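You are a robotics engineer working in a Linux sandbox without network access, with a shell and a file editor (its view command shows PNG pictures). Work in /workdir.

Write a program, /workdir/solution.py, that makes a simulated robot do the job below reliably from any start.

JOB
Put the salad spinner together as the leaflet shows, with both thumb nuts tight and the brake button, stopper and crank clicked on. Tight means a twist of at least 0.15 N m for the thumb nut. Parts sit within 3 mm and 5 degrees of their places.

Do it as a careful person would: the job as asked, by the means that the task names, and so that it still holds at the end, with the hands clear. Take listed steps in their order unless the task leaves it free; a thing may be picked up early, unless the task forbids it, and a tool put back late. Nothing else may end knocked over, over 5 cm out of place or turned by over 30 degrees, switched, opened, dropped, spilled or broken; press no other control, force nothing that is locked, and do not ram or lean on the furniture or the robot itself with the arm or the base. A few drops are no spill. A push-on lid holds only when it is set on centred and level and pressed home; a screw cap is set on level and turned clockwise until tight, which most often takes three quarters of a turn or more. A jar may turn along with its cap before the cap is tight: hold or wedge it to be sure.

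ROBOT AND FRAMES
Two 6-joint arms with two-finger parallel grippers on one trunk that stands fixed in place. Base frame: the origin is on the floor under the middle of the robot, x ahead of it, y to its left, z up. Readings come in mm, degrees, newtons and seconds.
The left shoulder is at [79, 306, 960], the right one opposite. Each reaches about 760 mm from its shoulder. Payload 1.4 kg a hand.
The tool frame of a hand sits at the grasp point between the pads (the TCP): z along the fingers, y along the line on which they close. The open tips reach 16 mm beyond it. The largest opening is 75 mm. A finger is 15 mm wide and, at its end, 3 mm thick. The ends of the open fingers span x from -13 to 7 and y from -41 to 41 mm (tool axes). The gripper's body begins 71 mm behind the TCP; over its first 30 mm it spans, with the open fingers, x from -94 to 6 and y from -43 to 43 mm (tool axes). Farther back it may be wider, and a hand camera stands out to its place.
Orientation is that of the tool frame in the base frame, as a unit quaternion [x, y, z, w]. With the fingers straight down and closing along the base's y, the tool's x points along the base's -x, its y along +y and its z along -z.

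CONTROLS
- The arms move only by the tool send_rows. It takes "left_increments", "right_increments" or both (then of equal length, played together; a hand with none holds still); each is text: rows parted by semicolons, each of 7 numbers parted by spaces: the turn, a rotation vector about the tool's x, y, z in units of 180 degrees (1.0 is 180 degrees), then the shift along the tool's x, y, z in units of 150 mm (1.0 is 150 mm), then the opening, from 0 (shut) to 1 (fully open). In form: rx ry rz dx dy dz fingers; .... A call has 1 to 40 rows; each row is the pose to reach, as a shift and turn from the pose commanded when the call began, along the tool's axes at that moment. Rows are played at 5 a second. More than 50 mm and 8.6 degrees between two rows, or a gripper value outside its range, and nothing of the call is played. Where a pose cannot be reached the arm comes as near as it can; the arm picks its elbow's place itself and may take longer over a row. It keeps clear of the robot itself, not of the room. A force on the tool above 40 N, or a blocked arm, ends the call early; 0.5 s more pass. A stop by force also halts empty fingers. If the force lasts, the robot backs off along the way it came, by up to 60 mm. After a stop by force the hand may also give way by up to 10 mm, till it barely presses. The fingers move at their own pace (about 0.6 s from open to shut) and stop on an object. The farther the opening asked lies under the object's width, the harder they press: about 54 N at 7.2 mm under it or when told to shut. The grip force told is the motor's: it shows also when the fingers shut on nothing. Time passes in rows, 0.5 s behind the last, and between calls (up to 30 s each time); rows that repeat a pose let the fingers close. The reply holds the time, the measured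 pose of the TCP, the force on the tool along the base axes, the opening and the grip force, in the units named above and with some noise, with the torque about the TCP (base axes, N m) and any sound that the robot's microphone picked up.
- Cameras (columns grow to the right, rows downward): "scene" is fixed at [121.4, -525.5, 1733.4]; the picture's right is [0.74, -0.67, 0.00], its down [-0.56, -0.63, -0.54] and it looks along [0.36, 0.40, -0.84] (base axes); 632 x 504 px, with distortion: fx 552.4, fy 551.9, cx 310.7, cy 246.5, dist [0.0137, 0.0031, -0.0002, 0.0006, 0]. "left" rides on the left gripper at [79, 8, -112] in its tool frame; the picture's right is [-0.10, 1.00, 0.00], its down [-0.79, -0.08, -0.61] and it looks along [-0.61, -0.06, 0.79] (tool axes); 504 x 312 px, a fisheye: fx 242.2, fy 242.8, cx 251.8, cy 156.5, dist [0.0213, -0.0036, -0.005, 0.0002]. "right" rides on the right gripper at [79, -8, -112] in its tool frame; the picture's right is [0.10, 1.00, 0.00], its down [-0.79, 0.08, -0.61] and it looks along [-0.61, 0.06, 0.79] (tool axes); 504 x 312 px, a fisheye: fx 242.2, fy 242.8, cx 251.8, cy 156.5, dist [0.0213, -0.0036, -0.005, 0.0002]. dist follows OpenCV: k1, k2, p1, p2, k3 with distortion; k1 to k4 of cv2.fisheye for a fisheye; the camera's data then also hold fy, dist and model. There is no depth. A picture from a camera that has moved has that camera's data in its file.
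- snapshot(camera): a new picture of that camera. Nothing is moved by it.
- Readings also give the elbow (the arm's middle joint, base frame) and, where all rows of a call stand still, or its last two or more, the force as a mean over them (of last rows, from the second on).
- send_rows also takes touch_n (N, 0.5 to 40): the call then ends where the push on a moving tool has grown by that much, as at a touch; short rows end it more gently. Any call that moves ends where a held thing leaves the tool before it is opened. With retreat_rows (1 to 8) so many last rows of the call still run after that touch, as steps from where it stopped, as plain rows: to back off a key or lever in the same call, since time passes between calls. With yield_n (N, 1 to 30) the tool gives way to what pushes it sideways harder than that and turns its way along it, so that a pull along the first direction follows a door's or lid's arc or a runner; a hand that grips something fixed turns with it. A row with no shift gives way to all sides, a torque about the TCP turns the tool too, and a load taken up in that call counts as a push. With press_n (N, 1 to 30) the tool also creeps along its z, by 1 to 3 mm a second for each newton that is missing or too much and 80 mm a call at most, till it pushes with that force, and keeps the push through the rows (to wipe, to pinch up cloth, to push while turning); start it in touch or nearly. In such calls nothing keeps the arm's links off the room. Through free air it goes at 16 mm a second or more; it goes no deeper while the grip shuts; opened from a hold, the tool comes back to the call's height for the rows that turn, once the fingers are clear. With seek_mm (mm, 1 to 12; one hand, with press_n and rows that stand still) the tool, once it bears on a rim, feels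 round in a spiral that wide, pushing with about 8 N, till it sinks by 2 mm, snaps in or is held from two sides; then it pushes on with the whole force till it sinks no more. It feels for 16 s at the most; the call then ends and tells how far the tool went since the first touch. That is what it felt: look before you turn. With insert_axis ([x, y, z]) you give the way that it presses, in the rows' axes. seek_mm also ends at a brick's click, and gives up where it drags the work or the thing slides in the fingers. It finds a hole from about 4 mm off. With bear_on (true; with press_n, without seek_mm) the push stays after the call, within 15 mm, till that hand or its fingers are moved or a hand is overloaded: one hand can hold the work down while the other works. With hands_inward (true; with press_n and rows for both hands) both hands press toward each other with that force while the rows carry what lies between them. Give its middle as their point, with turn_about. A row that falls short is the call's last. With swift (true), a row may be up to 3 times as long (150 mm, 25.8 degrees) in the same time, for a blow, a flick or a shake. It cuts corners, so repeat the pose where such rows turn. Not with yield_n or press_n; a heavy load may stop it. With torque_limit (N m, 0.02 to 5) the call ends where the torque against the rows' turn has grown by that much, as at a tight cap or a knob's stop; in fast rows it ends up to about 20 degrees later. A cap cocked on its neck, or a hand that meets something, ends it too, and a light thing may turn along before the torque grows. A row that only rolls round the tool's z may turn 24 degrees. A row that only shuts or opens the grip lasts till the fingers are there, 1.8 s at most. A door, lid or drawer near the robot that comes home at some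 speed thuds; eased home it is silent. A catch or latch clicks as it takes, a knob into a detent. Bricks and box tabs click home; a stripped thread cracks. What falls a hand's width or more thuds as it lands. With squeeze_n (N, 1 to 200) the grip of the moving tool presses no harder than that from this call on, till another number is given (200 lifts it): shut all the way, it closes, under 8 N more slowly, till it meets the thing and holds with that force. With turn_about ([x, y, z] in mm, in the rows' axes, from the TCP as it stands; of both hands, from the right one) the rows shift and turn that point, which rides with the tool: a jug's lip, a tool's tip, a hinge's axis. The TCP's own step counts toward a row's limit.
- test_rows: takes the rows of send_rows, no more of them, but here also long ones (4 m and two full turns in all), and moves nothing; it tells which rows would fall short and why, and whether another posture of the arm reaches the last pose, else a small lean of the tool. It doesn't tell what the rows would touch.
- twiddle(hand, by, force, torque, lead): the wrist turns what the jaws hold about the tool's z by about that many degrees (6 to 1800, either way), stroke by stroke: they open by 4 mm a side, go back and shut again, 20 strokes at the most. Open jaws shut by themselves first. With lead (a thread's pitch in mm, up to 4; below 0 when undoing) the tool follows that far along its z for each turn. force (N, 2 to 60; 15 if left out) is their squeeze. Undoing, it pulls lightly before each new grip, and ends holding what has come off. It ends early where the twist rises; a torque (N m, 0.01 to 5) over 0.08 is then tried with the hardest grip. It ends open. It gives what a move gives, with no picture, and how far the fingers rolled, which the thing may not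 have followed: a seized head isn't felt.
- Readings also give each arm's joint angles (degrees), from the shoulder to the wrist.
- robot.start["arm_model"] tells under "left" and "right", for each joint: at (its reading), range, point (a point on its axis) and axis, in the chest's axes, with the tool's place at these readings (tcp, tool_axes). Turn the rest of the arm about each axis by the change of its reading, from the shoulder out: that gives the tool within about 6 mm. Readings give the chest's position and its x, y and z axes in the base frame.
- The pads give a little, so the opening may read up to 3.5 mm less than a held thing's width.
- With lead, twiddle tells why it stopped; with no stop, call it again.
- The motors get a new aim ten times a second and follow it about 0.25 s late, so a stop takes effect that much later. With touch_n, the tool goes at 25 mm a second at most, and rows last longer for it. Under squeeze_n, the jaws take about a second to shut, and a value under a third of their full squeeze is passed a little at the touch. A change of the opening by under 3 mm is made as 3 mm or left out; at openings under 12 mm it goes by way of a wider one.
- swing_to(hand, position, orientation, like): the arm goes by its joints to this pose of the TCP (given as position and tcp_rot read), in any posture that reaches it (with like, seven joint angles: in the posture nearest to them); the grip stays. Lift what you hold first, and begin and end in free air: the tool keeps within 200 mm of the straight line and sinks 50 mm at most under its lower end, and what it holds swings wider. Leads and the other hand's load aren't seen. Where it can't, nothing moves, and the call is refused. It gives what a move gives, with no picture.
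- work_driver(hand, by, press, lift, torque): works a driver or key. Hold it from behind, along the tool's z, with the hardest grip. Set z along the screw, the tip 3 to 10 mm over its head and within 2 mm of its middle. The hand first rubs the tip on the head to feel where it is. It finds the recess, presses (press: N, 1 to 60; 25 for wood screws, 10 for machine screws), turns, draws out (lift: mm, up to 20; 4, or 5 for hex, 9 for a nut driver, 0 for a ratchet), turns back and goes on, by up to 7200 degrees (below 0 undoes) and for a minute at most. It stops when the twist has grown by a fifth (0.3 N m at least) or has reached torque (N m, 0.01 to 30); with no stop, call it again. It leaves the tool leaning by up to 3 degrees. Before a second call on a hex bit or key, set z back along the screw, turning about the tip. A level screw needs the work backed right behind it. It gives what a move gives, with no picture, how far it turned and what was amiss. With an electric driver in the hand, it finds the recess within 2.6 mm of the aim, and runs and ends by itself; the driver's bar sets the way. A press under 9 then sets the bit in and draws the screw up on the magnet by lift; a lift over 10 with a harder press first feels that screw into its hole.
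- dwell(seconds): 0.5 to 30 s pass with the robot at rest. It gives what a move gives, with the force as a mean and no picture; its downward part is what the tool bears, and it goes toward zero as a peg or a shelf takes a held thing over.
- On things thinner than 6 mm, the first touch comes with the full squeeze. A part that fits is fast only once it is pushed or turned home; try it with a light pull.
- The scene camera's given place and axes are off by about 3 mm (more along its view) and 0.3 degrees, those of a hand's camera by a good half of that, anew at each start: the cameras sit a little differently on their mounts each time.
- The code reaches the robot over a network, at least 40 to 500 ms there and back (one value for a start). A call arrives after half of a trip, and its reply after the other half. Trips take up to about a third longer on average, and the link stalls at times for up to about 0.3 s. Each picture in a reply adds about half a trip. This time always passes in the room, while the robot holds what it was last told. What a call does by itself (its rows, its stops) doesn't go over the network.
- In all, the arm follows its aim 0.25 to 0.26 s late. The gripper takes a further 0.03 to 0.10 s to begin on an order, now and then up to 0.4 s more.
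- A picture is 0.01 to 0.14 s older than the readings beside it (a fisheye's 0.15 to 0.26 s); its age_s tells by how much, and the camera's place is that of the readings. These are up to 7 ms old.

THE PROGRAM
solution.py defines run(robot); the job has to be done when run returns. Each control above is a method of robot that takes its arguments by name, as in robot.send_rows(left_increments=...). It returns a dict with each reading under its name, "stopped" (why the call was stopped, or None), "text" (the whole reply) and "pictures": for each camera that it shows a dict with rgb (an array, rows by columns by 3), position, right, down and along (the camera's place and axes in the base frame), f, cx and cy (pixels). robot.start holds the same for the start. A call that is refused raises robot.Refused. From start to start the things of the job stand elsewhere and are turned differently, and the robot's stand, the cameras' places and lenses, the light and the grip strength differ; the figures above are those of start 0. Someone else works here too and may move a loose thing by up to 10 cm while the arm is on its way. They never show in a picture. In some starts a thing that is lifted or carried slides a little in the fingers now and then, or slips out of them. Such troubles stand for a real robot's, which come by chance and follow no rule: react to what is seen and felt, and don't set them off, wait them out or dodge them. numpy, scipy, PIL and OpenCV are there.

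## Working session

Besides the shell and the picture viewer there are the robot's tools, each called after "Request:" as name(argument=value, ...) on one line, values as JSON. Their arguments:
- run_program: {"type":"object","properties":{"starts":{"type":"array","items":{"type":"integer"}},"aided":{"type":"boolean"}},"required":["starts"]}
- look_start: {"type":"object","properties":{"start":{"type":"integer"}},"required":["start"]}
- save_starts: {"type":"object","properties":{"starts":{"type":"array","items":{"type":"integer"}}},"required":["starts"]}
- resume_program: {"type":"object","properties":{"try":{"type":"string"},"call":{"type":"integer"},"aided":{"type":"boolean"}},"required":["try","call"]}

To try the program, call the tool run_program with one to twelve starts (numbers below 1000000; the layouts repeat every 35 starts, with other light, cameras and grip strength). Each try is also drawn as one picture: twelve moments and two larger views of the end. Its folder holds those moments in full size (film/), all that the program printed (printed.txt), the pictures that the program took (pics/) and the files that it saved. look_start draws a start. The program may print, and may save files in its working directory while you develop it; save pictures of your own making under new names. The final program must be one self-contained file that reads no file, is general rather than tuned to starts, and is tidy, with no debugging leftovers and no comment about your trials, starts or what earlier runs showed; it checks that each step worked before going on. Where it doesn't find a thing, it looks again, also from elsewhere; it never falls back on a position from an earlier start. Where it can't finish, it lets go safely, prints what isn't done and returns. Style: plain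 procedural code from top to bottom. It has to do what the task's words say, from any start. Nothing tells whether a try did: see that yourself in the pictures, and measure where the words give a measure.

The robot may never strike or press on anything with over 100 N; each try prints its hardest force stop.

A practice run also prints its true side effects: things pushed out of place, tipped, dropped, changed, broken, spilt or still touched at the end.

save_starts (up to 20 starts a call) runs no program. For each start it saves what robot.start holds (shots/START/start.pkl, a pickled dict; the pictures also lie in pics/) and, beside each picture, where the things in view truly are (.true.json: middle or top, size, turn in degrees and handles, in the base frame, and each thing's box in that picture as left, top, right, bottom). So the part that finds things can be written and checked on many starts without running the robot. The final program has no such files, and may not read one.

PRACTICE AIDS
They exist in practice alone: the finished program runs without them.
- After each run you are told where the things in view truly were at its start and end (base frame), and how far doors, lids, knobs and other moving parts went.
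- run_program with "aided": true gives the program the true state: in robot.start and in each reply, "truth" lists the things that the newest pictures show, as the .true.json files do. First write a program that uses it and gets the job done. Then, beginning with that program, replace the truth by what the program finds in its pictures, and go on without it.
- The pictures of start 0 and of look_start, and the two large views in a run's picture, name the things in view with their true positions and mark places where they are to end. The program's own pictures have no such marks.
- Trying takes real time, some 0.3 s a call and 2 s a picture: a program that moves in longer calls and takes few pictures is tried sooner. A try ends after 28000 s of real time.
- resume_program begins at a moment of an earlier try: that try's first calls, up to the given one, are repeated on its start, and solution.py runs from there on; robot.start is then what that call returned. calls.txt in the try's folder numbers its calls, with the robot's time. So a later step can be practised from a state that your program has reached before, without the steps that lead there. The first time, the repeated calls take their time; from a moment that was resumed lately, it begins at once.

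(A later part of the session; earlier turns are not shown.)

Request:
run_program(starts=[205,207,210,211,212,213,214,215,216,217,218,219], aided=true)

```text
start 205: the program ran to its end; ended at 753 s after 366 calls; force stops 0; side effects: none; picture: runs/042_start205/film.png
truly, at the start (base frame, mm): spinner bowl middle [372.0, -15.0, 790.0], turned -113.0 degrees; spinner basket middle [489.0, 340.0, 792.0], turned -88.0 degrees; spinner lid middle [504.0, -268.0, 758.0], turned -81.0 degrees; yellow pinion middle [362.0, 370.0, 755.0], turned -88.0 degrees; blue idler gear middle [365.0, 300.0, 755.0], turned -88.0 degrees; white drive gear middle [368.0, 215.0, 766.0], turned -88.0 degrees; gear cover middle [495.0, 199.0, 753.0], turned -88.0 degrees; brake spring middle [551.0, -81.0, 753.0], turned -74.0 degrees; thumb nut middle [511.0, -414.0, 758.0], turned -81.0 degrees; thumb nut middle [453.0, -423.0, 758.0], turned -81.0 degrees; crank wheel middle [583.0, -403.0, 761.0], turned -81.0 degrees; brake button middle [386.0, -337.0, 754.0], turned -81.0 degrees; rinse stopper middle [394.0, -394.0, 754.0], turned -81.0 degrees; second spinner tray middle [484.0, -317.0, 747.0], turned -81.0 degrees; first spinner tray middle [446.0, 279.0, 748.0], turned -88.0 degrees
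truly, at the end (base frame, mm): spinner bowl middle [469.0, -38.0, 790.0], turned -113.0 degrees; spinner basket middle [475.0, -41.0, 798.0], turned -112.0 degrees; spinner lid middle [469.0, -39.0, 838.0], turned -113.0 degrees; yellow pinion middle [376.0, 381.0, 754.0], turned -47.0 degrees; blue idler gear middle [365.0, 300.0, 755.0], turned -88.0 degrees; white drive gear middle [342.0, 256.0, 760.0], turned -101.0 degrees; gear cover middle [496.0, 196.0, 753.0], turned -87.0 degrees; brake spring middle [551.0, -81.0, 753.0], turned -74.0 degrees; thumb nut middle [448.0, -399.0, 758.0], turned -118.0 degrees; thumb nut middle [552.0, -524.0, 752.0], turned -6.0 degrees; crank wheel middle [589.0, -417.0, 761.0], turned -103.0 degrees; brake button middle [408.0, -367.0, 758.0], turned -179.0 degrees; rinse stopper middle [394.0, -393.0, 756.0], turned -84.0 degrees; first spinner tray middle [446.0, 278.0, 748.0], turned -88.0 degrees; green napkin middle [621.0, 558.0, 757.0], its own corners [[702.0, 619.0, 741.0], [646.0, 518.0, 741.0], [628.0, 412.0, 741.0], [509.0, 639.0, 741.0]], 40% lying open; second spinner tray middle [483.0, -317.0, 747.0], turned -81.0 degrees
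 366 end

start 207: the program ran to its end; ended at 770 s after 374 calls; force stops 0; side effects: none; picture: runs/042_start207/film.png
truly, at the start (base frame, mm): spinner bowl middle [466.0, -53.0, 790.0], turned 0.0 degrees; spinner basket middle [546.0, 295.0, 792.0], turned -90.0 degrees; spinner lid middle [513.0, -333.0, 758.0], turned -79.0 degrees; yellow pinion middle [420.0, 330.0, 755.0], turned -90.0 degrees; blue idler gear middle [420.0, 260.0, 755.0], turned -90.0 degrees; white drive gear middle [420.0, 175.0, 766.0], turned -90.0 degrees; gear cover middle [546.0, 153.0, 753.0], turned -90.0 degrees; brake spring middle [434.0, -194.0, 753.0], turned -1.0 degrees; thumb nut middle [525.0, -479.0, 758.0], turned -79.0 degrees; thumb nut middle [468.0, -490.0, 758.0], turned -79.0 degrees; crank wheel middle [597.0, -465.0, 761.0], turned -79.0 degrees; brake button middle [397.0, -407.0, 754.0], turned -79.0 degrees; rinse stopper middle [408.0, -463.0, 754.0], turned -79.0 degrees; first spinner tray middle [500.0, 235.0, 748.0], turned -90.0 degrees; second spinner tray middle [494.0, -383.0, 747.0], turned -79.0 degrees
truly, at the end (base frame, mm): spinner bowl middle [466.0, -53.0, 790.0], turned 0.0 degrees; spinner basket middle [465.0, -47.0, 798.0], turned -120.0 degrees; spinner lid middle [465.0, -53.0, 838.0], turned 0.0 degrees; yellow pinion middle [462.0, 652.0, 745.0], turned -154.0 degrees; blue idler gear middle [420.0, 260.0, 755.0], turned -90.0 degrees; white drive gear middle [364.0, 184.0, 754.0], turned -102.0 degrees; gear cover middle [538.0, 154.0, 753.0], turned -90.0 degrees; brake spring middle [382.0, -239.0, 747.0], turned -44.0 degrees; thumb nut middle [494.0, -502.0, 755.0], turned 60.0 degrees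; thumb nut middle [427.0, -476.0, 760.0], turned -141.0 degrees; crank wheel middle [596.0, -465.0, 761.0], turned -79.0 degrees; brake button middle [462.0, -392.0, 754.0], turned -118.0 degrees; rinse stopper middle [364.0, -676.0, 751.0], turned 106.0 degrees; green napkin middle [671.0, 507.0, 757.0], its own corners [[752.0, 569.0, 741.0], [696.0, 468.0, 741.0], [678.0, 361.0, 741.0], [560.0, 589.0, 741.0]], 40% lying open; second spinner tray middle [494.0, -382.0, 747.0], turned -79.0 degrees; first spinner tray middle [500.0, 235.0, 748.0], turned -90.0 degrees
 374 end

start 210: the program ran to its end; ended at 676 s after 322 calls; force stops 0; side effects: none; picture: runs/042_start210/film.png
truly, at the start (base frame, mm): spinner bowl middle [457.0, -131.0, 790.0], turned 178.0 degrees; spinner basket middle [624.0, 194.0, 792.0], turned -92.0 degrees; spinner lid middle [608.0, -388.0, 758.0], turned -97.0 degrees; yellow pinion middle [500.0, 234.0, 755.0], turned -92.0 degrees; blue idler gear middle [497.0, 164.0, 755.0], turned -92.0 degrees; white drive gear middle [494.0, 79.0, 766.0], turned -92.0 degrees; gear cover middle [619.0, 52.0, 753.0], turned -92.0 degrees; brake spring middle [620.0, -186.0, 753.0], turned 48.0 degrees; thumb nut middle [575.0, -531.0, 758.0], turned -97.0 degrees; thumb nut middle [517.0, -524.0, 758.0], turned -97.0 degrees; crank wheel middle [647.0, -540.0, 761.0], turned -97.0 degrees; brake button middle [475.0, -423.0, 754.0], turned -97.0 degrees; rinse stopper middle [468.0, -480.0, 754.0], turned -97.0 degrees; first spinner tray middle [576.0, 136.0, 748.0], turned -92.0 degrees
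truly, at the end (base frame, mm): spinner bowl middle [456.0, -130.0, 790.0], turned 178.0 degrees; spinner basket middle [455.0, -136.0, 798.0], turned -121.0 degrees; spinner lid middle [641.0, -322.0, 767.0], turned -96.0 degrees; yellow pinion middle [642.0, 209.0, 754.0], turned 36.0 degrees; blue idler gear middle [497.0, 163.0, 755.0], turned -92.0 degrees; white drive gear middle [469.0, 60.0, 760.0], turned -98.0 degrees; gear cover middle [581.0, 118.0, 753.0], turned -92.0 degrees; brake spring middle [538.0, -170.0, 753.0], turned 109.0 degrees; thumb nut middle [562.0, -525.0, 758.0], turned -97.0 degrees; thumb nut middle [539.0, -430.0, 755.0], turned -16.0 degrees; crank wheel middle [647.0, -539.0, 761.0], turned -97.0 degrees; brake button middle [470.0, -422.0, 754.0], turned -96.0 degrees; rinse stopper middle [476.0, -547.0, 755.0], turned -152.0 degrees; first spinner tray middle [576.0, 135.0, 748.0], turned -92.0 degrees; green napkin middle [721.0, 457.0, 757.0], its own corners [[802.0, 519.0, 741.0], [746.0, 418.0, 741.0], [728.0, 311.0, 741.0], [610.0, 539.0, 741.0]], 40% lying open; second spinner tray middle [575.0, -430.0, 747.0], turned -97.0 degrees
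 322 end

start 211: the program ran to its end; ended at 789 s after 384 calls; force stops 0; side effects: none; picture: runs/042_start211/film.png
truly, at the start (base frame, mm): spinner bowl middle [429.0, 49.0, 790.0], turned -107.0 degrees; spinner basket middle [477.0, 388.0, 792.0], turned -87.0 degrees; spinner lid middle [484.0, -235.0, 758.0], turned -73.0 degrees; yellow pinion middle [349.0, 416.0, 755.0], turned -87.0 degrees; blue idler gear middle [353.0, 346.0, 755.0], turned -87.0 degrees; white drive gear middle [357.0, 262.0, 766.0], turned -87.0 degrees; gear cover middle [484.0, 246.0, 753.0], turned -87.0 degrees; brake spring middle [493.0, -90.0, 753.0], turned -99.0 degrees; thumb nut middle [512.0, -379.0, 758.0], turned -73.0 degrees; thumb nut middle [457.0, -397.0, 758.0], turned -73.0 degrees; crank wheel middle [582.0, -357.0, 761.0], turned -73.0 degrees; brake button middle [377.0, -322.0, 754.0], turned -73.0 degrees; rinse stopper middle [394.0, -377.0, 754.0], turned -73.0 degrees; first spinner tray middle [434.0, 326.0, 748.0], turned -87.0 degrees; second spinner tray middle [471.0, -287.0, 747.0], turned -73.0 degrees
truly, at the end (base frame, mm): spinner bowl middle [429.0, 49.0, 790.0], turned -107.0 degrees; spinner basket middle [435.0, 48.0, 798.0], turned -106.0 degrees; spinner lid middle [429.0, 49.0, 838.0], turned -106.0 degrees; yellow pinion middle [342.0, 317.0, 749.0], turned -101.0 degrees; blue idler gear middle [353.0, 346.0, 755.0], turned -87.0 degrees; white drive gear middle [357.0, 261.0, 766.0], turned -89.0 degrees; gear cover middle [480.0, 247.0, 753.0], turned -87.0 degrees; brake spring middle [427.0, -69.0, 747.0], turned 113.0 degrees; thumb nut middle [411.0, -327.0, 755.0], turned -106.0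 degrees; thumb nut middle [386.0, -416.0, 759.0], turned 76.0 degrees; crank wheel middle [605.0, -380.0, 768.0], turned -48.0 degrees; brake button middle [429.0, -223.0, 758.0], turned -165.0 degrees; rinse stopper middle [442.0, -362.0, 755.0], turned 114.0 degrees; first spinner tray middle [434.0, 326.0, 748.0], turned -87.0 degrees; second spinner tray middle [471.0, -287.0, 747.0], turned -73.0 degrees; green napkin middle [621.0, 608.0, 757.0], its own corners [[702.0, 669.0, 741.0], [646.0, 568.0, 741.0], [628.0, 462.0, 741.0], [509.0, 689.0, 741.0]], 40% lying open
 384 end

start 212: the program ran to its end; ended at 559 s after 279 calls; force stops 0; side effects: spinner spring on the floor; picture: runs/042_start212/film.png
truly, at the start (base frame, mm): spinner bowl middle [561.0, -20.0, 790.0], turned 66.0 degrees; spinner basket middle [562.0, 349.0, 792.0], turned -91.0 degrees; spinner lid middle [622.0, -283.0, 758.0], turned -92.0 degrees; yellow pinion middle [437.0, 387.0, 755.0], turned -91.0 degrees; blue idler gear middle [436.0, 317.0, 755.0], turned -91.0 degrees; white drive gear middle [434.0, 232.0, 766.0], turned -91.0 degrees; gear cover middle [559.0, 207.0, 753.0], turned -91.0 degrees; brake spring middle [413.0, -71.0, 753.0], turned -175.0 degrees; thumb nut middle [600.0, -429.0, 758.0], turned -92.0 degrees; thumb nut middle [542.0, -427.0, 758.0], turned -92.0 degrees; crank wheel middle [673.0, -431.0, 761.0], turned -92.0 degrees; brake button middle [492.0, -330.0, 754.0], turned -92.0 degrees; rinse stopper middle [490.0, -387.0, 754.0], turned -92.0 degrees; first spinner tray middle [515.0, 290.0, 748.0], turned -91.0 degrees; second spinner tray middle [592.0, -328.0, 747.0], turned -92.0 degrees
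truly, at the end (base frame, mm): spinner bowl middle [561.0, -20.0, 790.0], turned 66.0 degrees; spinner basket middle [555.0, -18.0, 798.0], turned -116.0 degrees; spinner lid middle [621.0, -283.0, 758.0], turned -92.0 degrees; yellow pinion middle [413.0, 418.0, 749.0], turned 83.0 degrees; blue idler gear middle [435.0, 317.0, 755.0], turned -91.0 degrees; white drive gear middle [446.0, 209.0, 765.0], turned -74.0 degrees; gear cover middle [559.0, 207.0, 753.0], turned -91.0 degrees; thumb nut middle [594.0, -428.0, 762.0], turned -92.0 degrees; thumb nut middle [559.0, -378.0, 758.0], turned 102.0 degrees; crank wheel middle [672.0, -432.0, 761.0], turned -92.0 degrees; brake button middle [521.0, -302.0, 758.0], turned -10.0 degrees; rinse stopper middle [489.0, -386.0, 754.0], turned -92.0 degrees; first spinner tray middle [515.0, 290.0, 748.0], turned -91.0 degrees; green napkin middle [721.0, 558.0, 757.0], its own corners [[802.0, 619.0, 741.0], [746.0, 518.0, 741.0], [728.0, 412.0, 741.0], [609.0, 639.0, 741.0]], 40% lying open; second spinner tray middle [591.0, -328.0, 747.0], turned -92.0 degrees
 279 end

start 213: the program ran to its end; ended at 869 s after 393 calls; force stops 0; side effects: none; picture: runs/042_start213/film.png
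truly, at the start (base frame, mm): spinner bowl middle [426.0, -79.0, 790.0], turned -74.0 degrees; spinner basket middle [496.0, 295.0, 792.0], turned -90.0 degrees; spinner lid middle [491.0, -312.0, 758.0], turned -86.0 degrees; yellow pinion middle [370.0, 330.0, 755.0], turned -90.0 degrees; blue idler gear middle [370.0, 260.0, 755.0], turned -90.0 degrees; white drive gear middle [370.0, 175.0, 766.0], turned -90.0 degrees; gear cover middle [496.0, 153.0, 753.0], turned -90.0 degrees; brake spring middle [301.0, -245.0, 753.0], turned 167.0 degrees; thumb nut middle [485.0, -459.0, 758.0], turned -86.0 degrees; thumb nut middle [427.0, -463.0, 758.0], turned -86.0 degrees; crank wheel middle [558.0, -454.0, 761.0], turned -86.0 degrees; brake button middle [367.0, -371.0, 754.0], turned -86.0 degrees; rinse stopper middle [370.0, -428.0, 754.0], turned -86.0 degrees; second spinner tray middle [466.0, -360.0, 747.0], turned -86.0 degrees; first spinner tray middle [450.0, 235.0, 748.0], turned -90.0 degrees
truly, at the end (base frame, mm): spinner bowl middle [426.0, -79.0, 790.0], turned -74.0 degrees; spinner basket middle [432.0, -78.0, 798.0], turned -134.0 degrees; spinner lid middle [426.0, -79.0, 838.0], turned -75.0 degrees; yellow pinion middle [286.0, 285.0, 750.0], turned -71.0 degrees; blue idler gear middle [370.0, 260.0, 755.0], turned -90.0 degrees; white drive gear middle [401.0, 180.0, 760.0], turned -149.0 degrees; gear cover middle [493.0, 154.0, 753.0], turned -90.0 degrees; brake spring middle [312.0, -325.0, 753.0], turned -155.0 degrees; thumb nut middle [427.0, -438.0, 758.0], turned -106.0 degrees; thumb nut middle [454.0, -475.0, 755.0], turned -180.0 degrees; crank wheel middle [548.0, -452.0, 761.0], turned -94.0 degrees; brake button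 middle [373.0, -319.0, 754.0], turned -57.0 degrees; rinse stopper middle [395.0, -478.0, 754.0], turned 49.0 degrees; first spinner tray middle [450.0, 235.0, 748.0], turned -90.0 degrees; second spinner tray middle [465.0, -359.0, 747.0], turned -86.0 degrees; green napkin middle [621.0, 507.0, 757.0], its own corners [[702.0, 569.0, 741.0], [646.0, 468.0, 741.0], [628.0, 361.0, 741.0], [510.0, 589.0, 741.0]], 40% lying open
 393 end

start 214: the program ran to its end; ended at 763 s after 378 calls; force stops 0; side effects: none; picture: runs/042_start214/film.png
truly, at the start (base frame, mm): spinner bowl middle [412.0, -34.0, 790.0], turned 86.0 degrees; spinner basket middle [561.0, 309.0, 792.0], turned -87.0 degrees; spinner lid middle [541.0, -272.0, 758.0], turned -84.0 degrees; yellow pinion middle [433.0, 338.0, 755.0], turned -87.0 degrees; blue idler gear middle [437.0, 268.0, 755.0], turned -87.0 degrees; white drive gear middle [441.0, 183.0, 766.0], turned -87.0 degrees; gear cover middle [568.0, 167.0, 753.0], turned -87.0 degrees; brake spring middle [363.0, -158.0, 753.0], turned -103.0 degrees; thumb nut middle [540.0, -419.0, 758.0], turned -84.0 degrees; thumb nut middle [482.0, -424.0, 758.0], turned -84.0 degrees; crank wheel middle [612.0, -411.0, 761.0], turned -84.0 degrees; brake button middle [419.0, -335.0, 754.0], turned -84.0 degrees; rinse stopper middle [425.0, -392.0, 754.0], turned -84.0 degrees; first spinner tray middle [518.0, 247.0, 748.0], turned -87.0 degrees; second spinner tray middle [518.0, -320.0, 747.0], turned -84.0 degrees
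truly, at the end (base frame, mm): spinner bowl middle [511.0, -47.0, 790.0], turned 88.0 degrees; spinner basket middle [504.0, -47.0, 798.0], turned -152.0 degrees; spinner lid middle [510.0, -47.0, 838.0], turned 89.0 degrees; yellow pinion middle [465.0, 316.0, 749.0], turned 41.0 degrees; blue idler gear middle [436.0, 268.0, 755.0], turned -87.0 degrees; white drive gear middle [383.0, 199.0, 754.0], turned -104.0 degrees; gear cover middle [567.0, 167.0, 753.0], turned -87.0 degrees; brake spring middle [374.0, -145.0, 747.0], turned -44.0 degrees; thumb nut middle [513.0, -412.0, 755.0], turned -97.0 degrees; thumb nut middle [482.0, -424.0, 758.0], turned -83.0 degrees; crank wheel middle [606.0, -403.0, 761.0], turned -93.0 degrees; brake button middle [420.0, -254.0, 758.0], turned -166.0 degrees; first spinner tray middle [518.0, 247.0, 748.0], turned -87.0 degrees; green napkin middle [671.0, 557.0, 757.0], its own corners [[752.0, 619.0, 741.0], [696.0, 518.0, 741.0], [678.0, 411.0, 741.0], [560.0, 639.0, 741.0]], 40% lying open; second spinner tray middle [517.0, -320.0, 747.0], turned -84.0 degrees; salad spinner leaflet middle [807.0, 63.0, 873.0], turned -95.0 degrees
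 378 end

start 215: the program ran to its end; ended at 831 s after 403 calls; force stops 0; side effects: none; picture: runs/042_start215/film.png
truly, at the start (base frame, mm): spinner bowl middle [487.0, -5.0, 790.0], turned -89.0 degrees; spinner basket middle [484.0, 326.0, 792.0], turned -86.0 degrees; spinner lid middle [500.0, -301.0, 758.0], turned -91.0 degrees; yellow pinion middle [356.0, 352.0, 755.0], turned -86.0 degrees; blue idler gear middle [361.0, 283.0, 755.0], turned -86.0 degrees; white drive gear middle [367.0, 198.0, 766.0], turned -86.0 degrees; gear cover middle [494.0, 185.0, 753.0], turned -86.0 degrees; brake spring middle [445.0, -120.0, 753.0], turned 105.0 degrees; thumb nut middle [482.0, -447.0, 758.0], turned -91.0 degrees; thumb nut middle [424.0, -446.0, 758.0], turned -91.0 degrees; crank wheel middle [555.0, -448.0, 761.0], turned -91.0 degrees; brake button middle [371.0, -350.0, 754.0], turned -91.0 degrees; rinse stopper middle [370.0, -407.0, 754.0], turned -91.0 degrees; first spinner tray middle [443.0, 263.0, 748.0], turned -86.0 degrees; second spinner tray middle [471.0, -347.0, 747.0], turned -91.0 degrees
truly, at the end (base frame, mm): spinner bowl middle [487.0, -5.0, 790.0], turned -89.0 degrees; spinner basket middle [493.0, -5.0, 798.0], turned -149.0 degrees; spinner lid middle [488.0, -5.0, 838.0], turned -89.0 degrees; yellow pinion middle [407.0, 386.0, 754.0], turned 9.0 degrees; blue idler gear middle [361.0, 283.0, 755.0], turned -86.0 degrees; white drive gear middle [343.0, 176.0, 760.0], turned -134.0 degrees; gear cover middle [486.0, 186.0, 753.0], turned -86.0 degrees; brake spring middle [382.0, -48.0, 747.0], turned 29.0 degrees; thumb nut middle [523.0, -475.0, 756.0], turned 124.0 degrees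; thumb nut middle [362.0, -437.0, 758.0], turned -115.0 degrees; crank wheel middle [527.0, -350.0, 761.0], turned -99.0 degrees; brake button middle [372.0, -350.0, 754.0], turned -91.0 degrees; rinse stopper middle [395.0, -463.0, 754.0], turned 22.0 degrees; first spinner tray middle [443.0, 263.0, 748.0], turned -86.0 degrees; green napkin middle [621.0, 557.0, 757.0], its own corners [[702.0, 619.0, 741.0], [646.0, 518.0, 741.0], [628.0, 411.0, 741.0], [510.0, 639.0, 741.0]], 40% lying open; second spinner tray middle [470.0, -346.0, 747.0], turned -91.0 degrees
 403 end

start 216: the program ran to its end; ended at 770 s after 406 calls; force stops 0; side effects: none; picture: runs/042_start216/film.png
truly, at the start (base frame, mm): spinner bowl middle [417.0, 7.0, 790.0], turned -70.0 degrees; spinner basket middle [546.0, 345.0, 792.0], turned -90.0 degrees; spinner lid middle [566.0, -237.0, 758.0], turned -84.0 degrees; yellow pinion middle [420.0, 380.0, 755.0], turned -90.0 degrees; blue idler gear middle [420.0, 310.0, 755.0], turned -90.0 degrees; white drive gear middle [420.0, 225.0, 766.0], turned -90.0 degrees; gear cover middle [546.0, 203.0, 753.0], turned -90.0 degrees; brake spring middle [416.0, -196.0, 757.0], turned 53.0 degrees; thumb nut middle [565.0, -384.0, 758.0], turned -84.0 degrees; thumb nut middle [507.0, -390.0, 758.0], turned -84.0 degrees; crank wheel middle [637.0, -377.0, 761.0], turned -84.0 degrees; brake button middle [444.0, -301.0, 754.0], turned -84.0 degrees; rinse stopper middle [450.0, -357.0, 754.0], turned -84.0 degrees; first spinner tray middle [500.0, 285.0, 748.0], turned -90.0 degrees; second spinner tray middle [543.0, -286.0, 747.0], turned -84.0 degrees
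truly, at the end (base frame, mm): spinner bowl middle [416.0, 8.0, 790.0], turned -72.0 degrees; spinner basket middle [422.0, 9.0, 798.0], turned -132.0 degrees; spinner lid middle [416.0, 7.0, 838.0], turned -72.0 degrees; yellow pinion middle [399.0, 414.0, 754.0], turned 168.0 degrees; blue idler gear middle [420.0, 310.0, 755.0], turned -90.0 degrees; white drive gear middle [391.0, 247.0, 757.0], turned -141.0 degrees; gear cover middle [541.0, 204.0, 753.0], turned -90.0 degrees; brake spring middle [506.0, -183.0, 751.0], turned 92.0 degrees; thumb nut middle [592.0, -324.0, 758.0], turned 34.0 degrees; thumb nut middle [439.0, -386.0, 758.0], turned -105.0 degrees; crank wheel middle [624.0, -377.0, 761.0], turned -85.0 degrees; brake button middle [441.0, -301.0, 754.0], turned -84.0 degrees; rinse stopper middle [587.0, -373.0, 755.0], turned 172.0 degrees; first spinner tray middle [500.0, 285.0, 748.0], turned -90.0 degrees; green napkin middle [671.0, 557.0, 757.0], its own corners [[752.0, 619.0, 741.0], [696.0, 518.0, 741.0], [678.0, 411.0, 741.0], [560.0, 639.0, 741.0]], 40% lying open; second spinner tray middle [543.0, -286.0, 747.0], turned -85.0 degrees
 406 end

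start 217: the program ran to its end; ended at 772 s after 376 calls; force stops 0; side effects: none; picture: runs/042_start217/film.png
truly, at the start (base frame, mm): spinner bowl middle [536.0, -24.0, 790.0], turned -91.0 degrees; spinner basket middle [529.0, 322.0, 792.0], turned -94.0 degrees; spinner lid middle [524.0, -306.0, 758.0], turned -89.0 degrees; yellow pinion middle [406.0, 364.0, 755.0], turned -94.0 degrees; blue idler gear middle [401.0, 294.0, 755.0], turned -94.0 degrees; white drive gear middle [396.0, 210.0, 766.0], turned -94.0 degrees; gear cover middle [521.0, 180.0, 753.0], turned -94.0 degrees; brake spring middle [354.0, -94.0, 753.0], turned -55.0 degrees; thumb nut middle [512.0, -452.0, 758.0], turned -89.0 degrees; thumb nut middle [454.0, -454.0, 758.0], turned -89.0 degrees; crank wheel middle [585.0, -450.0, 761.0], turned -89.0 degrees; brake button middle [398.0, -360.0, 754.0], turned -89.0 degrees; rinse stopper middle [399.0, -417.0, 754.0], turned -89.0 degrees; first spinner tray middle [480.0, 264.0, 748.0], turned -94.0 degrees; second spinner tray middle [497.0, -353.0, 747.0], turned -89.0 degrees
truly, at the end (base frame, mm): spinner bowl middle [535.0, -24.0, 790.0], turned -90.0 degrees; spinner basket middle [541.0, -24.0, 798.0], turned -149.0 degrees; spinner lid middle [535.0, -24.0, 838.0], turned -90.0 degrees; yellow pinion middle [404.0, 381.0, 752.0], turned -101.0 degrees; blue idler gear middle [401.0, 295.0, 755.0], turned -94.0 degrees; white drive gear middle [396.0, 209.0, 766.0], turned -94.0 degrees; gear cover middle [520.0, 181.0, 753.0], turned -95.0 degrees; brake spring middle [366.0, -115.0, 747.0], turned -145.0 degrees; thumb nut middle [525.0, -398.0, 758.0], turned 60.0 degrees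; thumb nut middle [425.0, -398.0, 755.0], turned 50.0 degrees; crank wheel middle [575.0, -448.0, 761.0], turned -89.0 degrees; brake button middle [394.0, -361.0, 754.0], turned -87.0 degrees; rinse stopper middle [802.0, -566.0, 751.0], turned 176.0 degrees; first spinner tray middle [480.0, 265.0, 748.0], turned -94.0 degrees; green napkin middle [671.0, 558.0, 757.0], its own corners [[752.0, 619.0, 741.0], [696.0, 518.0, 741.0], [678.0, 412.0, 741.0], [559.0, 639.0, 741.0]], 40% lying open; second spinner tray middle [497.0, -352.0, 747.0], turned -89.0 degrees
 376 end

start 218: the program ran to its end; ended at 548 s after 277 calls; force stops 0; side effects: none; picture: runs/042_start218/film.png
truly, at the start (base frame, mm): spinner bowl middle [524.0, -144.0, 790.0], turned -92.0 degrees; spinner basket middle [565.0, 217.0, 792.0], turned -93.0 degrees; spinner lid middle [523.0, -374.0, 758.0], turned -90.0 degrees; yellow pinion middle [441.0, 258.0, 755.0], turned -93.0 degrees; blue idler gear middle [438.0, 188.0, 755.0], turned -93.0 degrees; white drive gear middle [434.0, 103.0, 766.0], turned -93.0 degrees; gear cover middle [559.0, 75.0, 753.0], turned -93.0 degrees; brake spring middle [390.0, -204.0, 753.0], turned 62.0 degrees; thumb nut middle [507.0, -520.0, 758.0], turned -90.0 degrees; thumb nut middle [449.0, -520.0, 758.0], turned -90.0 degrees; crank wheel middle [580.0, -519.0, 761.0], turned -90.0 degrees; brake button middle [395.0, -425.0, 754.0], turned -90.0 degrees; rinse stopper middle [395.0, -482.0, 754.0], turned -90.0 degrees; second spinner tray middle [495.0, -420.0, 747.0], turned -90.0 degrees; first spinner tray middle [517.0, 159.0, 748.0], turned -93.0 degrees; green napkin middle [671.0, 457.0, 757.0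], its own corners [[752.0, 519.0, 741.0], [696.0, 418.0, 741.0], [678.0, 311.0, 741.0], [560.0, 539.0, 741.0]], 40% lying open
truly, at the end (base frame, mm): spinner bowl middle [524.0, -144.0, 790.0], turned -92.0 degrees; spinner basket middle [565.0, 217.0, 792.0], turned -93.0 degrees; spinner lid middle [510.0, -371.0, 758.0], turned -90.0 degrees; yellow pinion middle [441.0, 258.0, 755.0], turned -93.0 degrees; blue idler gear middle [438.0, 188.0, 755.0], turned -93.0 degrees; white drive gear middle [509.0, 136.0, 757.0], turned -66.0 degrees; gear cover middle [553.0, 77.0, 753.0], turned -92.0 degrees; brake spring middle [422.0, -346.0, 750.0], turned -44.0 degrees; thumb nut middle [546.0, -476.0, 755.0], turned 152.0 degrees; thumb nut middle [473.0, -547.0, 756.0], turned -179.0 degrees; crank wheel middle [590.0, -518.0, 761.0], turned -89.0 degrees; brake button middle [379.0, -434.0, 759.0], turned -87.0 degrees; rinse stopper middle [516.0, -340.0, 765.0], turned -106.0 degrees; first spinner tray middle [517.0, 159.0, 748.0], turned -93.0 degrees; second spinner tray middle [495.0, -419.0, 747.0], turned -90.0 degrees; green napkin middle [671.0, 457.0, 757.0], its own corners [[752.0, 519.0, 741.0], [696.0, 418.0, 741.0], [678.0, 311.0, 741.0], [560.0, 539.0, 741.0]], 40% lying open
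 277 end

start 219: the program ran to its end; ended at 750 s after 384 calls; force stops 0; side effects: none; picture: runs/042_start219/film.png
truly, at the start (base frame, mm): spinner bowl middle [402.0, -107.0, 790.0], turned -85.0 degrees; spinner basket middle [442.0, 225.0, 792.0], turned -92.0 degrees; spinner lid middle [416.0, -380.0, 758.0], turned -86.0 degrees; yellow pinion middle [318.0, 265.0, 755.0], turned -92.0 degrees; blue idler gear middle [315.0, 195.0, 755.0], turned -92.0 degrees; white drive gear middle [311.0, 110.0, 766.0], turned -92.0 degrees; gear cover middle [436.0, 83.0, 753.0], turned -92.0 degrees; brake spring middle [439.0, -225.0, 753.0], turned -116.0 degrees; thumb nut middle [410.0, -527.0, 758.0], turned -86.0 degrees; thumb nut middle [352.0, -531.0, 758.0], turned -86.0 degrees; crank wheel middle [483.0, -522.0, 761.0], turned -86.0 degrees; brake button middle [292.0, -440.0, 754.0], turned -86.0 degrees; rinse stopper middle [296.0, -497.0, 754.0], turned -86.0 degrees; second spinner tray middle [391.0, -428.0, 747.0], turned -86.0 degrees; first spinner tray middle [394.0, 166.0, 748.0], turned -92.0 degrees; salad spinner leaflet middle [717.0, -146.0, 873.0], turned -86.0 degrees
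truly, at the end (base frame, mm): spinner bowl middle [402.0, -107.0, 790.0], turned -85.0 degrees; spinner basket middle [407.0, -107.0, 798.0], turned -144.0 degrees; spinner lid middle [402.0, -108.0, 838.0], turned -86.0 degrees; yellow pinion middle [290.0, 454.0, 745.0], turned 40.0 degrees; blue idler gear middle [315.0, 195.0, 755.0], turned -92.0 degrees; white drive gear middle [297.0, 89.0, 766.0], turned -88.0 degrees; gear cover middle [431.0, 85.0, 753.0], turned -93.0 degrees; thumb nut middle [404.0, -477.0, 758.0], turned 46.0 degrees; thumb nut middle [332.0, -519.0, 755.0], turned -119.0 degrees; crank wheel middle [478.0, -535.0, 761.0], turned -91.0 degrees; brake button middle [364.0, -521.0, 758.0], turned 126.0 degrees; rinse stopper middle [281.0, -437.0, 754.0], turned 97.0 degrees; green napkin middle [571.0, 457.0, 757.0], its own corners [[652.0, 519.0, 741.0], [596.0, 418.0, 741.0], [578.0, 311.0, 741.0], [460.0, 539.0, 741.0]], 40% lying open; second spinner tray middle [391.0, -428.0, 747.0], turned -86.0 degrees; first spinner tray middle [394.0, 166.0, 748.0], turned -92.0 degrees
 384 end
```

```bash
cd /workdir; for n in basket lid cover "drive gear" crank "first nut" "second nut" button stopper spring pinion; do grep -h "DROP $n" runs/042*/out.txt /dev/null >/dev/null; for r in runs/042*; do grep "DROP $n" $r/out.txt | sed "s|^ *[0-9]* DROP|${r: -3}|; s/\.0//g" | cut -c1-125; done; done; grep "trouble\|again" runs/042*/out.txt | cut -c1-170
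```

```text
205 basket natural from 75 (moved 10, [479, 341, 792], tilt, 0, yaw, -88, [744, 839], [144, 140, 95])
207 basket natural from 91 (moved 7, [540, 295, 792], tilt, 0, yaw, -90, [744, 839], [144, 140, 95])
210 basket natural from 100 (moved 11, [616, 195, 792], tilt, 0, yaw, -92, [744, 839], [144, 140, 95])
211 basket natural from 85 (moved 6, [473, 389, 792], tilt, 0, yaw, -87, [744, 839], [144, 140, 95])
212 basket natural from 88 (moved 14, [552, 349, 792], tilt, 0, yaw, -91, [744, 839], [144, 140, 95])
213 basket natural from 102 (moved 7, [489, 296, 792], tilt, 0, yaw, -90, [744, 839], [144, 140, 95])
214 basket natural from 89 (moved 11, [553, 308, 792], tilt, 0, yaw, -87, [744, 839], [144, 140, 95])
215 basket natural from 85 (moved 9, [477, 326, 792], tilt, 0, yaw, -86, [744, 839], [144, 140, 95])
216 basket natural from 73 (moved 12, [536, 345, 792], tilt, 0, yaw, -90, [744, 839], [144, 140, 95])
217 basket natural from 76 (moved 11, [520, 321, 792], tilt, 0, yaw, -93, [744, 839], [144, 140, 95])
219 basket natural from 92 (moved 6, [437, 226, 792], tilt, 0, yaw, -92, [744, 839], [144, 140, 95])
205 lid natural from 72 (moved 15, [505, -253, 759], tilt, 1, yaw, -88, [744, 775], [175, 188, 28])
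207 lid natural from 111 (moved 44, [470, -325, 760], tilt, 1, yaw, -96, [743, 777], [175, 188, 28])
211 lid natural from 66 (moved 7, [476, -236, 758], tilt, 0, yaw, -72, [744, 772], [175, 188, 28])
213 lid natural from 41 (moved 9, [483, -312, 758], tilt, 0, yaw, -86, [744, 772], [175, 188, 28])
214 lid natural from 119 (moved 35, [523, -244, 763], tilt, 4, yaw, -81, [743, 783], [175, 188, 28])
215 lid natural from 124 (moved 2, [498, -299, 758], tilt, 0, yaw, -85, [744, 772], [175, 188, 28])
216 lid natural from 44 (moved 9, [558, -239, 758], tilt, 0, yaw, -85, [744, 772], [175, 188, 28])
217 lid natural from 75 (moved 5, [519, -306, 758], tilt, 0, yaw, -87, [744, 772], [175, 188, 28])
218 lid natural from 33 (moved 12, [510, -372, 758], tilt, 0, yaw, -90, [744, 772], [175, 188, 28])
219 lid natural from 51 (moved 3, [412, -379, 758], tilt, 0, yaw, -86, [744, 772], [175, 188, 28])
207 cover natural from 112 (moved 8, [538, 154, 753], tilt, 0, yaw, -90, [744, 762], [106, 112, 18])
211 cover natural from 77 (moved 6, [480, 247, 753], tilt, 0, yaw, -87, [744, 762], [106, 112, 18])
213 cover natural from 141 (moved 3, [493, 154, 753], tilt, 0, yaw, -90, [744, 762], [106, 112, 18])
215 cover natural from 66 (moved 9, [486, 186, 753], tilt, 0, yaw, -86, [744, 762], [106, 112, 18])
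216 cover natural from 58 (moved 6, [541, 204, 753], tilt, 0, yaw, -90, [744, 762], [106, 112, 18])
219 cover natural from 71 (moved 5, [431, 85, 753], tilt, 0, yaw, -93, [744, 762], [106, 112, 18])
205 drive gear tilted from 86 (moved 48, [342, 256, 760], tilt, 0, yaw, -101, [744, 776], [43, 43, 32])
207 drive gear natural from 138 (moved 58, [364, 184, 754], tilt, 136, yaw, -102, [724, 784], [43, 43, 32])
210 drive gear tilted from 71 (moved 32, [469, 60, 760], tilt, 0, yaw, -98, [744, 776], [43, 43, 32])
211 drive gear natural from 66 (moved 4, [357, 261, 766], tilt, 0, yaw, -89, [750, 782], [43, 43, 32])
212 drive gear tilted from 95 (moved 26, [446, 209, 765], tilt, 17, yaw, -74, [742, 788], [43, 43, 32])
213 drive gear tilted from 105 (moved 31, [401, 180, 760], tilt, 0, yaw, -149, [744, 776], [43, 43, 32])
214 drive gear natural from 79 (moved 62, [383, 199, 754], tilt, 137, yaw, -104, [724, 785], [43, 43, 32])
215 drive gear tilted from 81 (moved 34, [343, 176, 760], tilt, 0, yaw, -135, [744, 776], [43, 43, 32])
216 drive gear natural from 132 (moved 36, [391, 247, 757], tilt, 128, yaw, -141, [726, 787], [43, 43, 32])
217 drive gear natural from 95 (moved 1, [396, 209, 766], tilt, 0, yaw, -94, [750, 782], [43, 43, 32])
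218 drive gear tilted from 89 (moved 80, [509, 136, 757], tilt, 128, yaw, -66, [723, 790], [43, 43, 32])
219 drive gear natural from 44 (moved 27, [297, 89, 766], tilt, 18, yaw, -88, [741, 790], [43, 43, 32])
205 crank tilted from 70 (moved 15, [589, -417, 761], tilt, 0, yaw, -103, [744, 779], [52, 52, 35])
211 crank tilted from 84 (moved 31, [605, -380, 768], tilt, 15, yaw, -48, [742, 793], [52, 52, 35])
213 crank natural from 60 (moved 12, [549, -452, 761], tilt, 0, yaw, -94, [744, 779], [52, 52, 35])
214 crank tilted from 79 (moved 11, [607, -403, 761], tilt, 0, yaw, -93, [744, 779], [52, 52, 35])
215 crank natural from 67 (moved 8, [549, -445, 761], tilt, 0, yaw, -91, [744, 779], [52, 52, 35])
216 crank natural from 135 (moved 14, [624, -377, 761], tilt, 0, yaw, -85, [744, 779], [52, 52, 35])
217 crank natural from 52 (moved 11, [576, -448, 761], tilt, 0, yaw, -88, [744, 779], [52, 52, 35])
218 crank tilted from 77 (moved 10, [590, -518, 761], tilt, 0, yaw, -89, [744, 779], [52, 52, 35])
219 crank tilted from 56 (moved 14, [478, -535, 761], tilt, 0, yaw, -91, [744, 779], [52, 52, 35])
205 first nut tilted from 89 (moved 142, [552, -524, 752], tilt, 90, yaw, -6, [738, 767], [25, 25, 28])
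207 first nut natural from 78 (moved 38, [433, -475, 761], tilt, 133, yaw, -131, [739, 784], [25, 25, 28])
210 first nut natural from 135 (moved 15, [562, -525, 758], tilt, 0, yaw, -97, [744, 772], [25, 25, 28])
211 first nut tilted from 76 (moved 71, [387, -416, 759], tilt, 102, yaw, 76, [739, 778], [25, 25, 28])
212 first nut natural from 100 (moved 5, [595, -428, 762], tilt, 24, yaw, -92, [744, 781], [25, 25, 28])
213 first nut tilted from 97 (moved 11, [434, -473, 755], tilt, 73, yaw, -145, [737, 773], [25, 25, 28])
214 first nut natural from 126 (moved 3, [483, -424, 758], tilt, 0, yaw, -83, [744, 772], [25, 25, 28])
215 first nut tilted from 94 (moved 50, [523, -476, 756], tilt, 90, yaw, 124, [739, 774], [25, 25, 28])
216 first nut tilted from 79 (moved 67, [592, -324, 758], tilt, 180, yaw, 34, [744, 772], [25, 25, 28])
217 first nut tilted from 98 (moved 64, [425, -398, 755], tilt, 73, yaw, 50, [737, 773], [25, 25, 28])
218 first nut tilted from 65 (moved 36, [473, -547, 756], tilt, 90, yaw, -179, [742, 771], [25, 25, 28])
219 first nut natural from 73 (moved 26, [332, -519, 755], tilt, 73, yaw, -118, [734, 776], [25, 25, 28])
205 second nut natural from 113 (moved 63, [448, -399, 758], tilt, 180, yaw, -118, [744, 772], [25, 25, 28])
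207 second nut tilted from 75 (moved 37, [494, -502, 755], tilt, 73, yaw, 60, [734, 776], [25, 25, 28])
210 second nut tilted from 64 (moved 100, [539, -430, 755], tilt, 73, yaw, -16, [737, 773], [25, 25, 28])
211 second nut natural from 101 (moved 91, [423, -356, 755], tilt, 71, yaw, -58, [735, 775], [25, 25, 28])
212 second nut tilted from 83 (moved 55, [559, -378, 758], tilt, 180, yaw, 102, [744, 772], [25, 25, 28])
213 second nut natural from 50 (moved 66, [424, -439, 758], tilt, 180, yaw, -108, [744, 772], [25, 25, 28])
214 second nut natural from 96 (moved 27, [513, -412, 755], tilt, 73, yaw, -97, [737, 773], [25, 25, 28])
215 second nut natural from 104 (moved 62, [364, -430, 758], tilt, 180, yaw, -116, [744, 772], [25, 25, 28])
216 second nut natural from 128 (moved 67, [439, -386, 758], tilt, 180, yaw, -105, [744, 772], [25, 25, 28])
217 second nut tilted from 84 (moved 56, [525, -398, 758], tilt, 180, yaw, 60, [744, 772], [25, 25, 28])
218 second nut tilted from 79 (moved 60, [546, -476, 755], tilt, 73, yaw, 152, [737, 773], [25, 25, 28])
219 second nut tilted from 86 (moved 52, [404, -477, 758], tilt, 180, yaw, 46, [744, 772], [25, 25, 28])
205 button tilted from 83 (moved 38, [408, -367, 758], tilt, 90, yaw, -179, [738, 777], [28, 27, 21])
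207 button tilted from 75 (moved 69, [462, -392, 754], tilt, 180, yaw, -118, [744, 765], [28, 27, 21])
210 button natural from 93 (moved 5, [471, -422, 754], tilt, 0, yaw, -96, [744, 765], [28, 27, 21])
211 button tilted from 106 (moved 114, [429, -223, 758], tilt, 90, yaw, -165, [740, 775], [28, 27, 21])
212 button tilted from 78 (moved 42, [521, -302, 758], tilt, 90, yaw, -10, [738, 777], [28, 27, 21])
213 button tilted from 70 (moved 54, [373, -319, 754], tilt, 180, yaw, -57, [744, 765], [28, 27, 21])
214 button tilted from 84 (moved 83, [420, -254, 758], tilt, 90, yaw, -166, [738, 777], [28, 27, 21])
215 button natural from 114 (moved 2, [372, -350, 754], tilt, 0, yaw, -91, [744, 765], [28, 27, 21])
216 button natural from 48 (moved 2, [441, -301, 754], tilt, 0, yaw, -84, [744, 765], [28, 27, 21])
217 button natural from 119 (moved 2, [395, -361, 754], tilt, 0, yaw, -87, [744, 765], [28, 27, 21])
218 button tilted from 71 (moved 17, [379, -434, 759], tilt, 25, yaw, -87, [744, 775], [28, 27, 21])
219 button tilted from 92 (moved 108, [364, -522, 758], tilt, 90, yaw, 126, [740, 775], [28, 27, 21])
205 stopper natural from 109 (moved 2, [394, -393, 756], tilt, 49, yaw, -84, [740, 773], [22, 22, 20])
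207 stopper tilted from 93 (moved 217, [364, -676, 751], tilt, 90, yaw, 106, [736, 767], [22, 22, 20])
210 stopper tilted from 57 (moved 66, [476, -547, 755], tilt, 90, yaw, -152, [742, 768], [22, 22, 20])
211 stopper natural from 124 (moved 52, [442, -362, 755], tilt, 90, yaw, 114, [744, 766], [22, 22, 20])
213 stopper natural from 87 (moved 55, [395, -478, 754], tilt, 180, yaw, 49, [744, 764], [22, 22, 20])
214 stopper tilted from 80 (moved 190, [462, -207, 755], tilt, 60, yaw, -138, [740, 770], [22, 22, 20])
215 stopper tilted from 80 (moved 61, [395, -463, 754], tilt, 180, yaw, 22, [744, 764], [22, 22, 20])
216 stopper natural from 151 (moved 140, [587, -373, 755], tilt, 90, yaw, 172, [742, 768], [22, 22, 20])
217 stopper tilted from 87 (moved 431, [802, -566, 751], tilt, 90, yaw, 176, [739, 763], [22, 22, 20])
218 stopper natural from 141 (moved 186, [516, -340, 765], tilt, 90, yaw, -106, [749, 780], [22, 22, 20])
219 stopper natural from 68 (moved 65, [281, -437, 754], tilt, 180, yaw, 97, [744, 764], [22, 22, 20])
207 spring tilted from 65 (moved 69, [382, -239, 747], tilt, 90, yaw, -44, [739, 754], [13, 13, 26])
210 spring natural from 115 (moved 85, [538, -170, 753], tilt, 180, yaw, 109, [740, 766], [13, 13, 26])
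211 spring tilted from 92 (moved 72, [427, -69, 747], tilt, 90, yaw, 113, [737, 756], [13, 13, 26])
212 spring natural from 81 (moved 23, [436, -63, 13], tilt, 0, yaw, -162, [0, 26], [13, 13, 26])
213 spring natural from 102 (moved 80, [312, -325, 753], tilt, 180, yaw, -155, [740, 766], [13, 13, 26])
214 spring natural from 146 (moved 18, [374, -145, 747], tilt, 90, yaw, -44, [738, 755], [13, 13, 26])
215 spring tilted from 64 (moved 95, [382, -48, 747], tilt, 90, yaw, 29, [738, 755], [13, 13, 26])
216 spring natural from 89 (moved 89, [506, -183, 751], tilt, 90, yaw, 92, [742, 759], [13, 13, 26])
217 spring tilted from 105 (moved 24, [366, -115, 747], tilt, 90, yaw, -145, [740, 753], [13, 13, 26])
218 spring tilted from 106 (moved 146, [422, -346, 750], tilt, 90, yaw, -44, [742, 759], [13, 13, 26])
219 spring natural from 66 (moved 22, [418, -225, 747], tilt, 90, yaw, -91, [738, 755], [13, 13, 26])
205 pinion tilted from 62 (moved 19, [376, 381, 754], tilt, 90, yaw, -47, [739, 769], [20, 23, 10])
207 pinion tilted from 77 (moved 325, [462, 652, 745], tilt, 180, yaw, -154, [740, 750], [20, 23, 10])
210 pinion natural from 74 (moved 145, [642, 209, 754], tilt, 90, yaw, 36, [744, 764], [20, 23, 10])
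211 pinion natural from 144 (moved 101, [342, 317, 749], tilt, 0, yaw, -101, [744, 754], [20, 23, 10])
212 pinion tilted from 88 (moved 42, [413, 418, 749], tilt, 0, yaw, 83, [744, 754], [20, 23, 10])
213 pinion natural from 150 (moved 95, [286, 285, 750], tilt, 90, yaw, -71, [740, 760], [20, 23, 10])
214 pinion natural from 110 (moved 38, [465, 316, 749], tilt, 0, yaw, 41, [744, 754], [20, 23, 10])
215 pinion natural from 90 (moved 60, [407, 386, 754], tilt, 90, yaw, 9, [739, 769], [20, 23, 10])
216 pinion natural from 145 (moved 38, [399, 414, 754], tilt, 90, yaw, 168, [744, 764], [20, 23, 10])
217 pinion tilted from 77 (moved 17, [404, 381, 752], tilt, 21, yaw, -101, [744, 760], [20, 23, 10])
219 pinion tilted from 88 (moved 191, [290, 454, 745], tilt, 0, yaw, 40, [740, 750], [20, 23, 10])
runs/042_start205/out.txt: 183 trouble cover the left arm was stopped: stopped in row 4 (left hand): the held thing left the tool; the commanded pose is now the measured 
runs/042_start205/out.txt: 339 trouble spring neither hand can take the spring to its place
runs/042_start207/out.txt: 225 trouble crank the crank isnt where it was
runs/042_start210/out.txt: 131 trouble lid the right arm was stopped: stopped in row 9 (right hand): the held thing left the tool; the commanded pose is now the measured 
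runs/042_start210/out.txt: 140 trouble cover the cover isnt where it was
runs/042_start210/out.txt: 171 trouble crank neither hand can take the crank to its place
runs/042_start212/out.txt: 114 trouble lid neither hand can take the lid to its place
runs/042_start212/out.txt: 120 trouble cover neither hand can take the cover to its place
runs/042_start212/out.txt: 150 trouble crank neither hand can take the crank to its place
runs/042_start212/out.txt: 234 trouble stopper neither hand can take the stopper to its place
runs/042_start214/out.txt: 180 trouble cover neither hand can take the cover to its place
runs/042_start217/out.txt: 183 trouble cover the grip on the cover is wrong
runs/042_start218/out.txt:  51 trouble basket neither hand can take the basket to its place
runs/042_start218/out.txt:  88 trouble cover the left arm was stopped: stopped in row 9 (left hand): the held thing left the tool; the commanded pose is now the measured 
runs/042_start218/out.txt: 274 trouble pinion neither hand can take the pinion to its place
```

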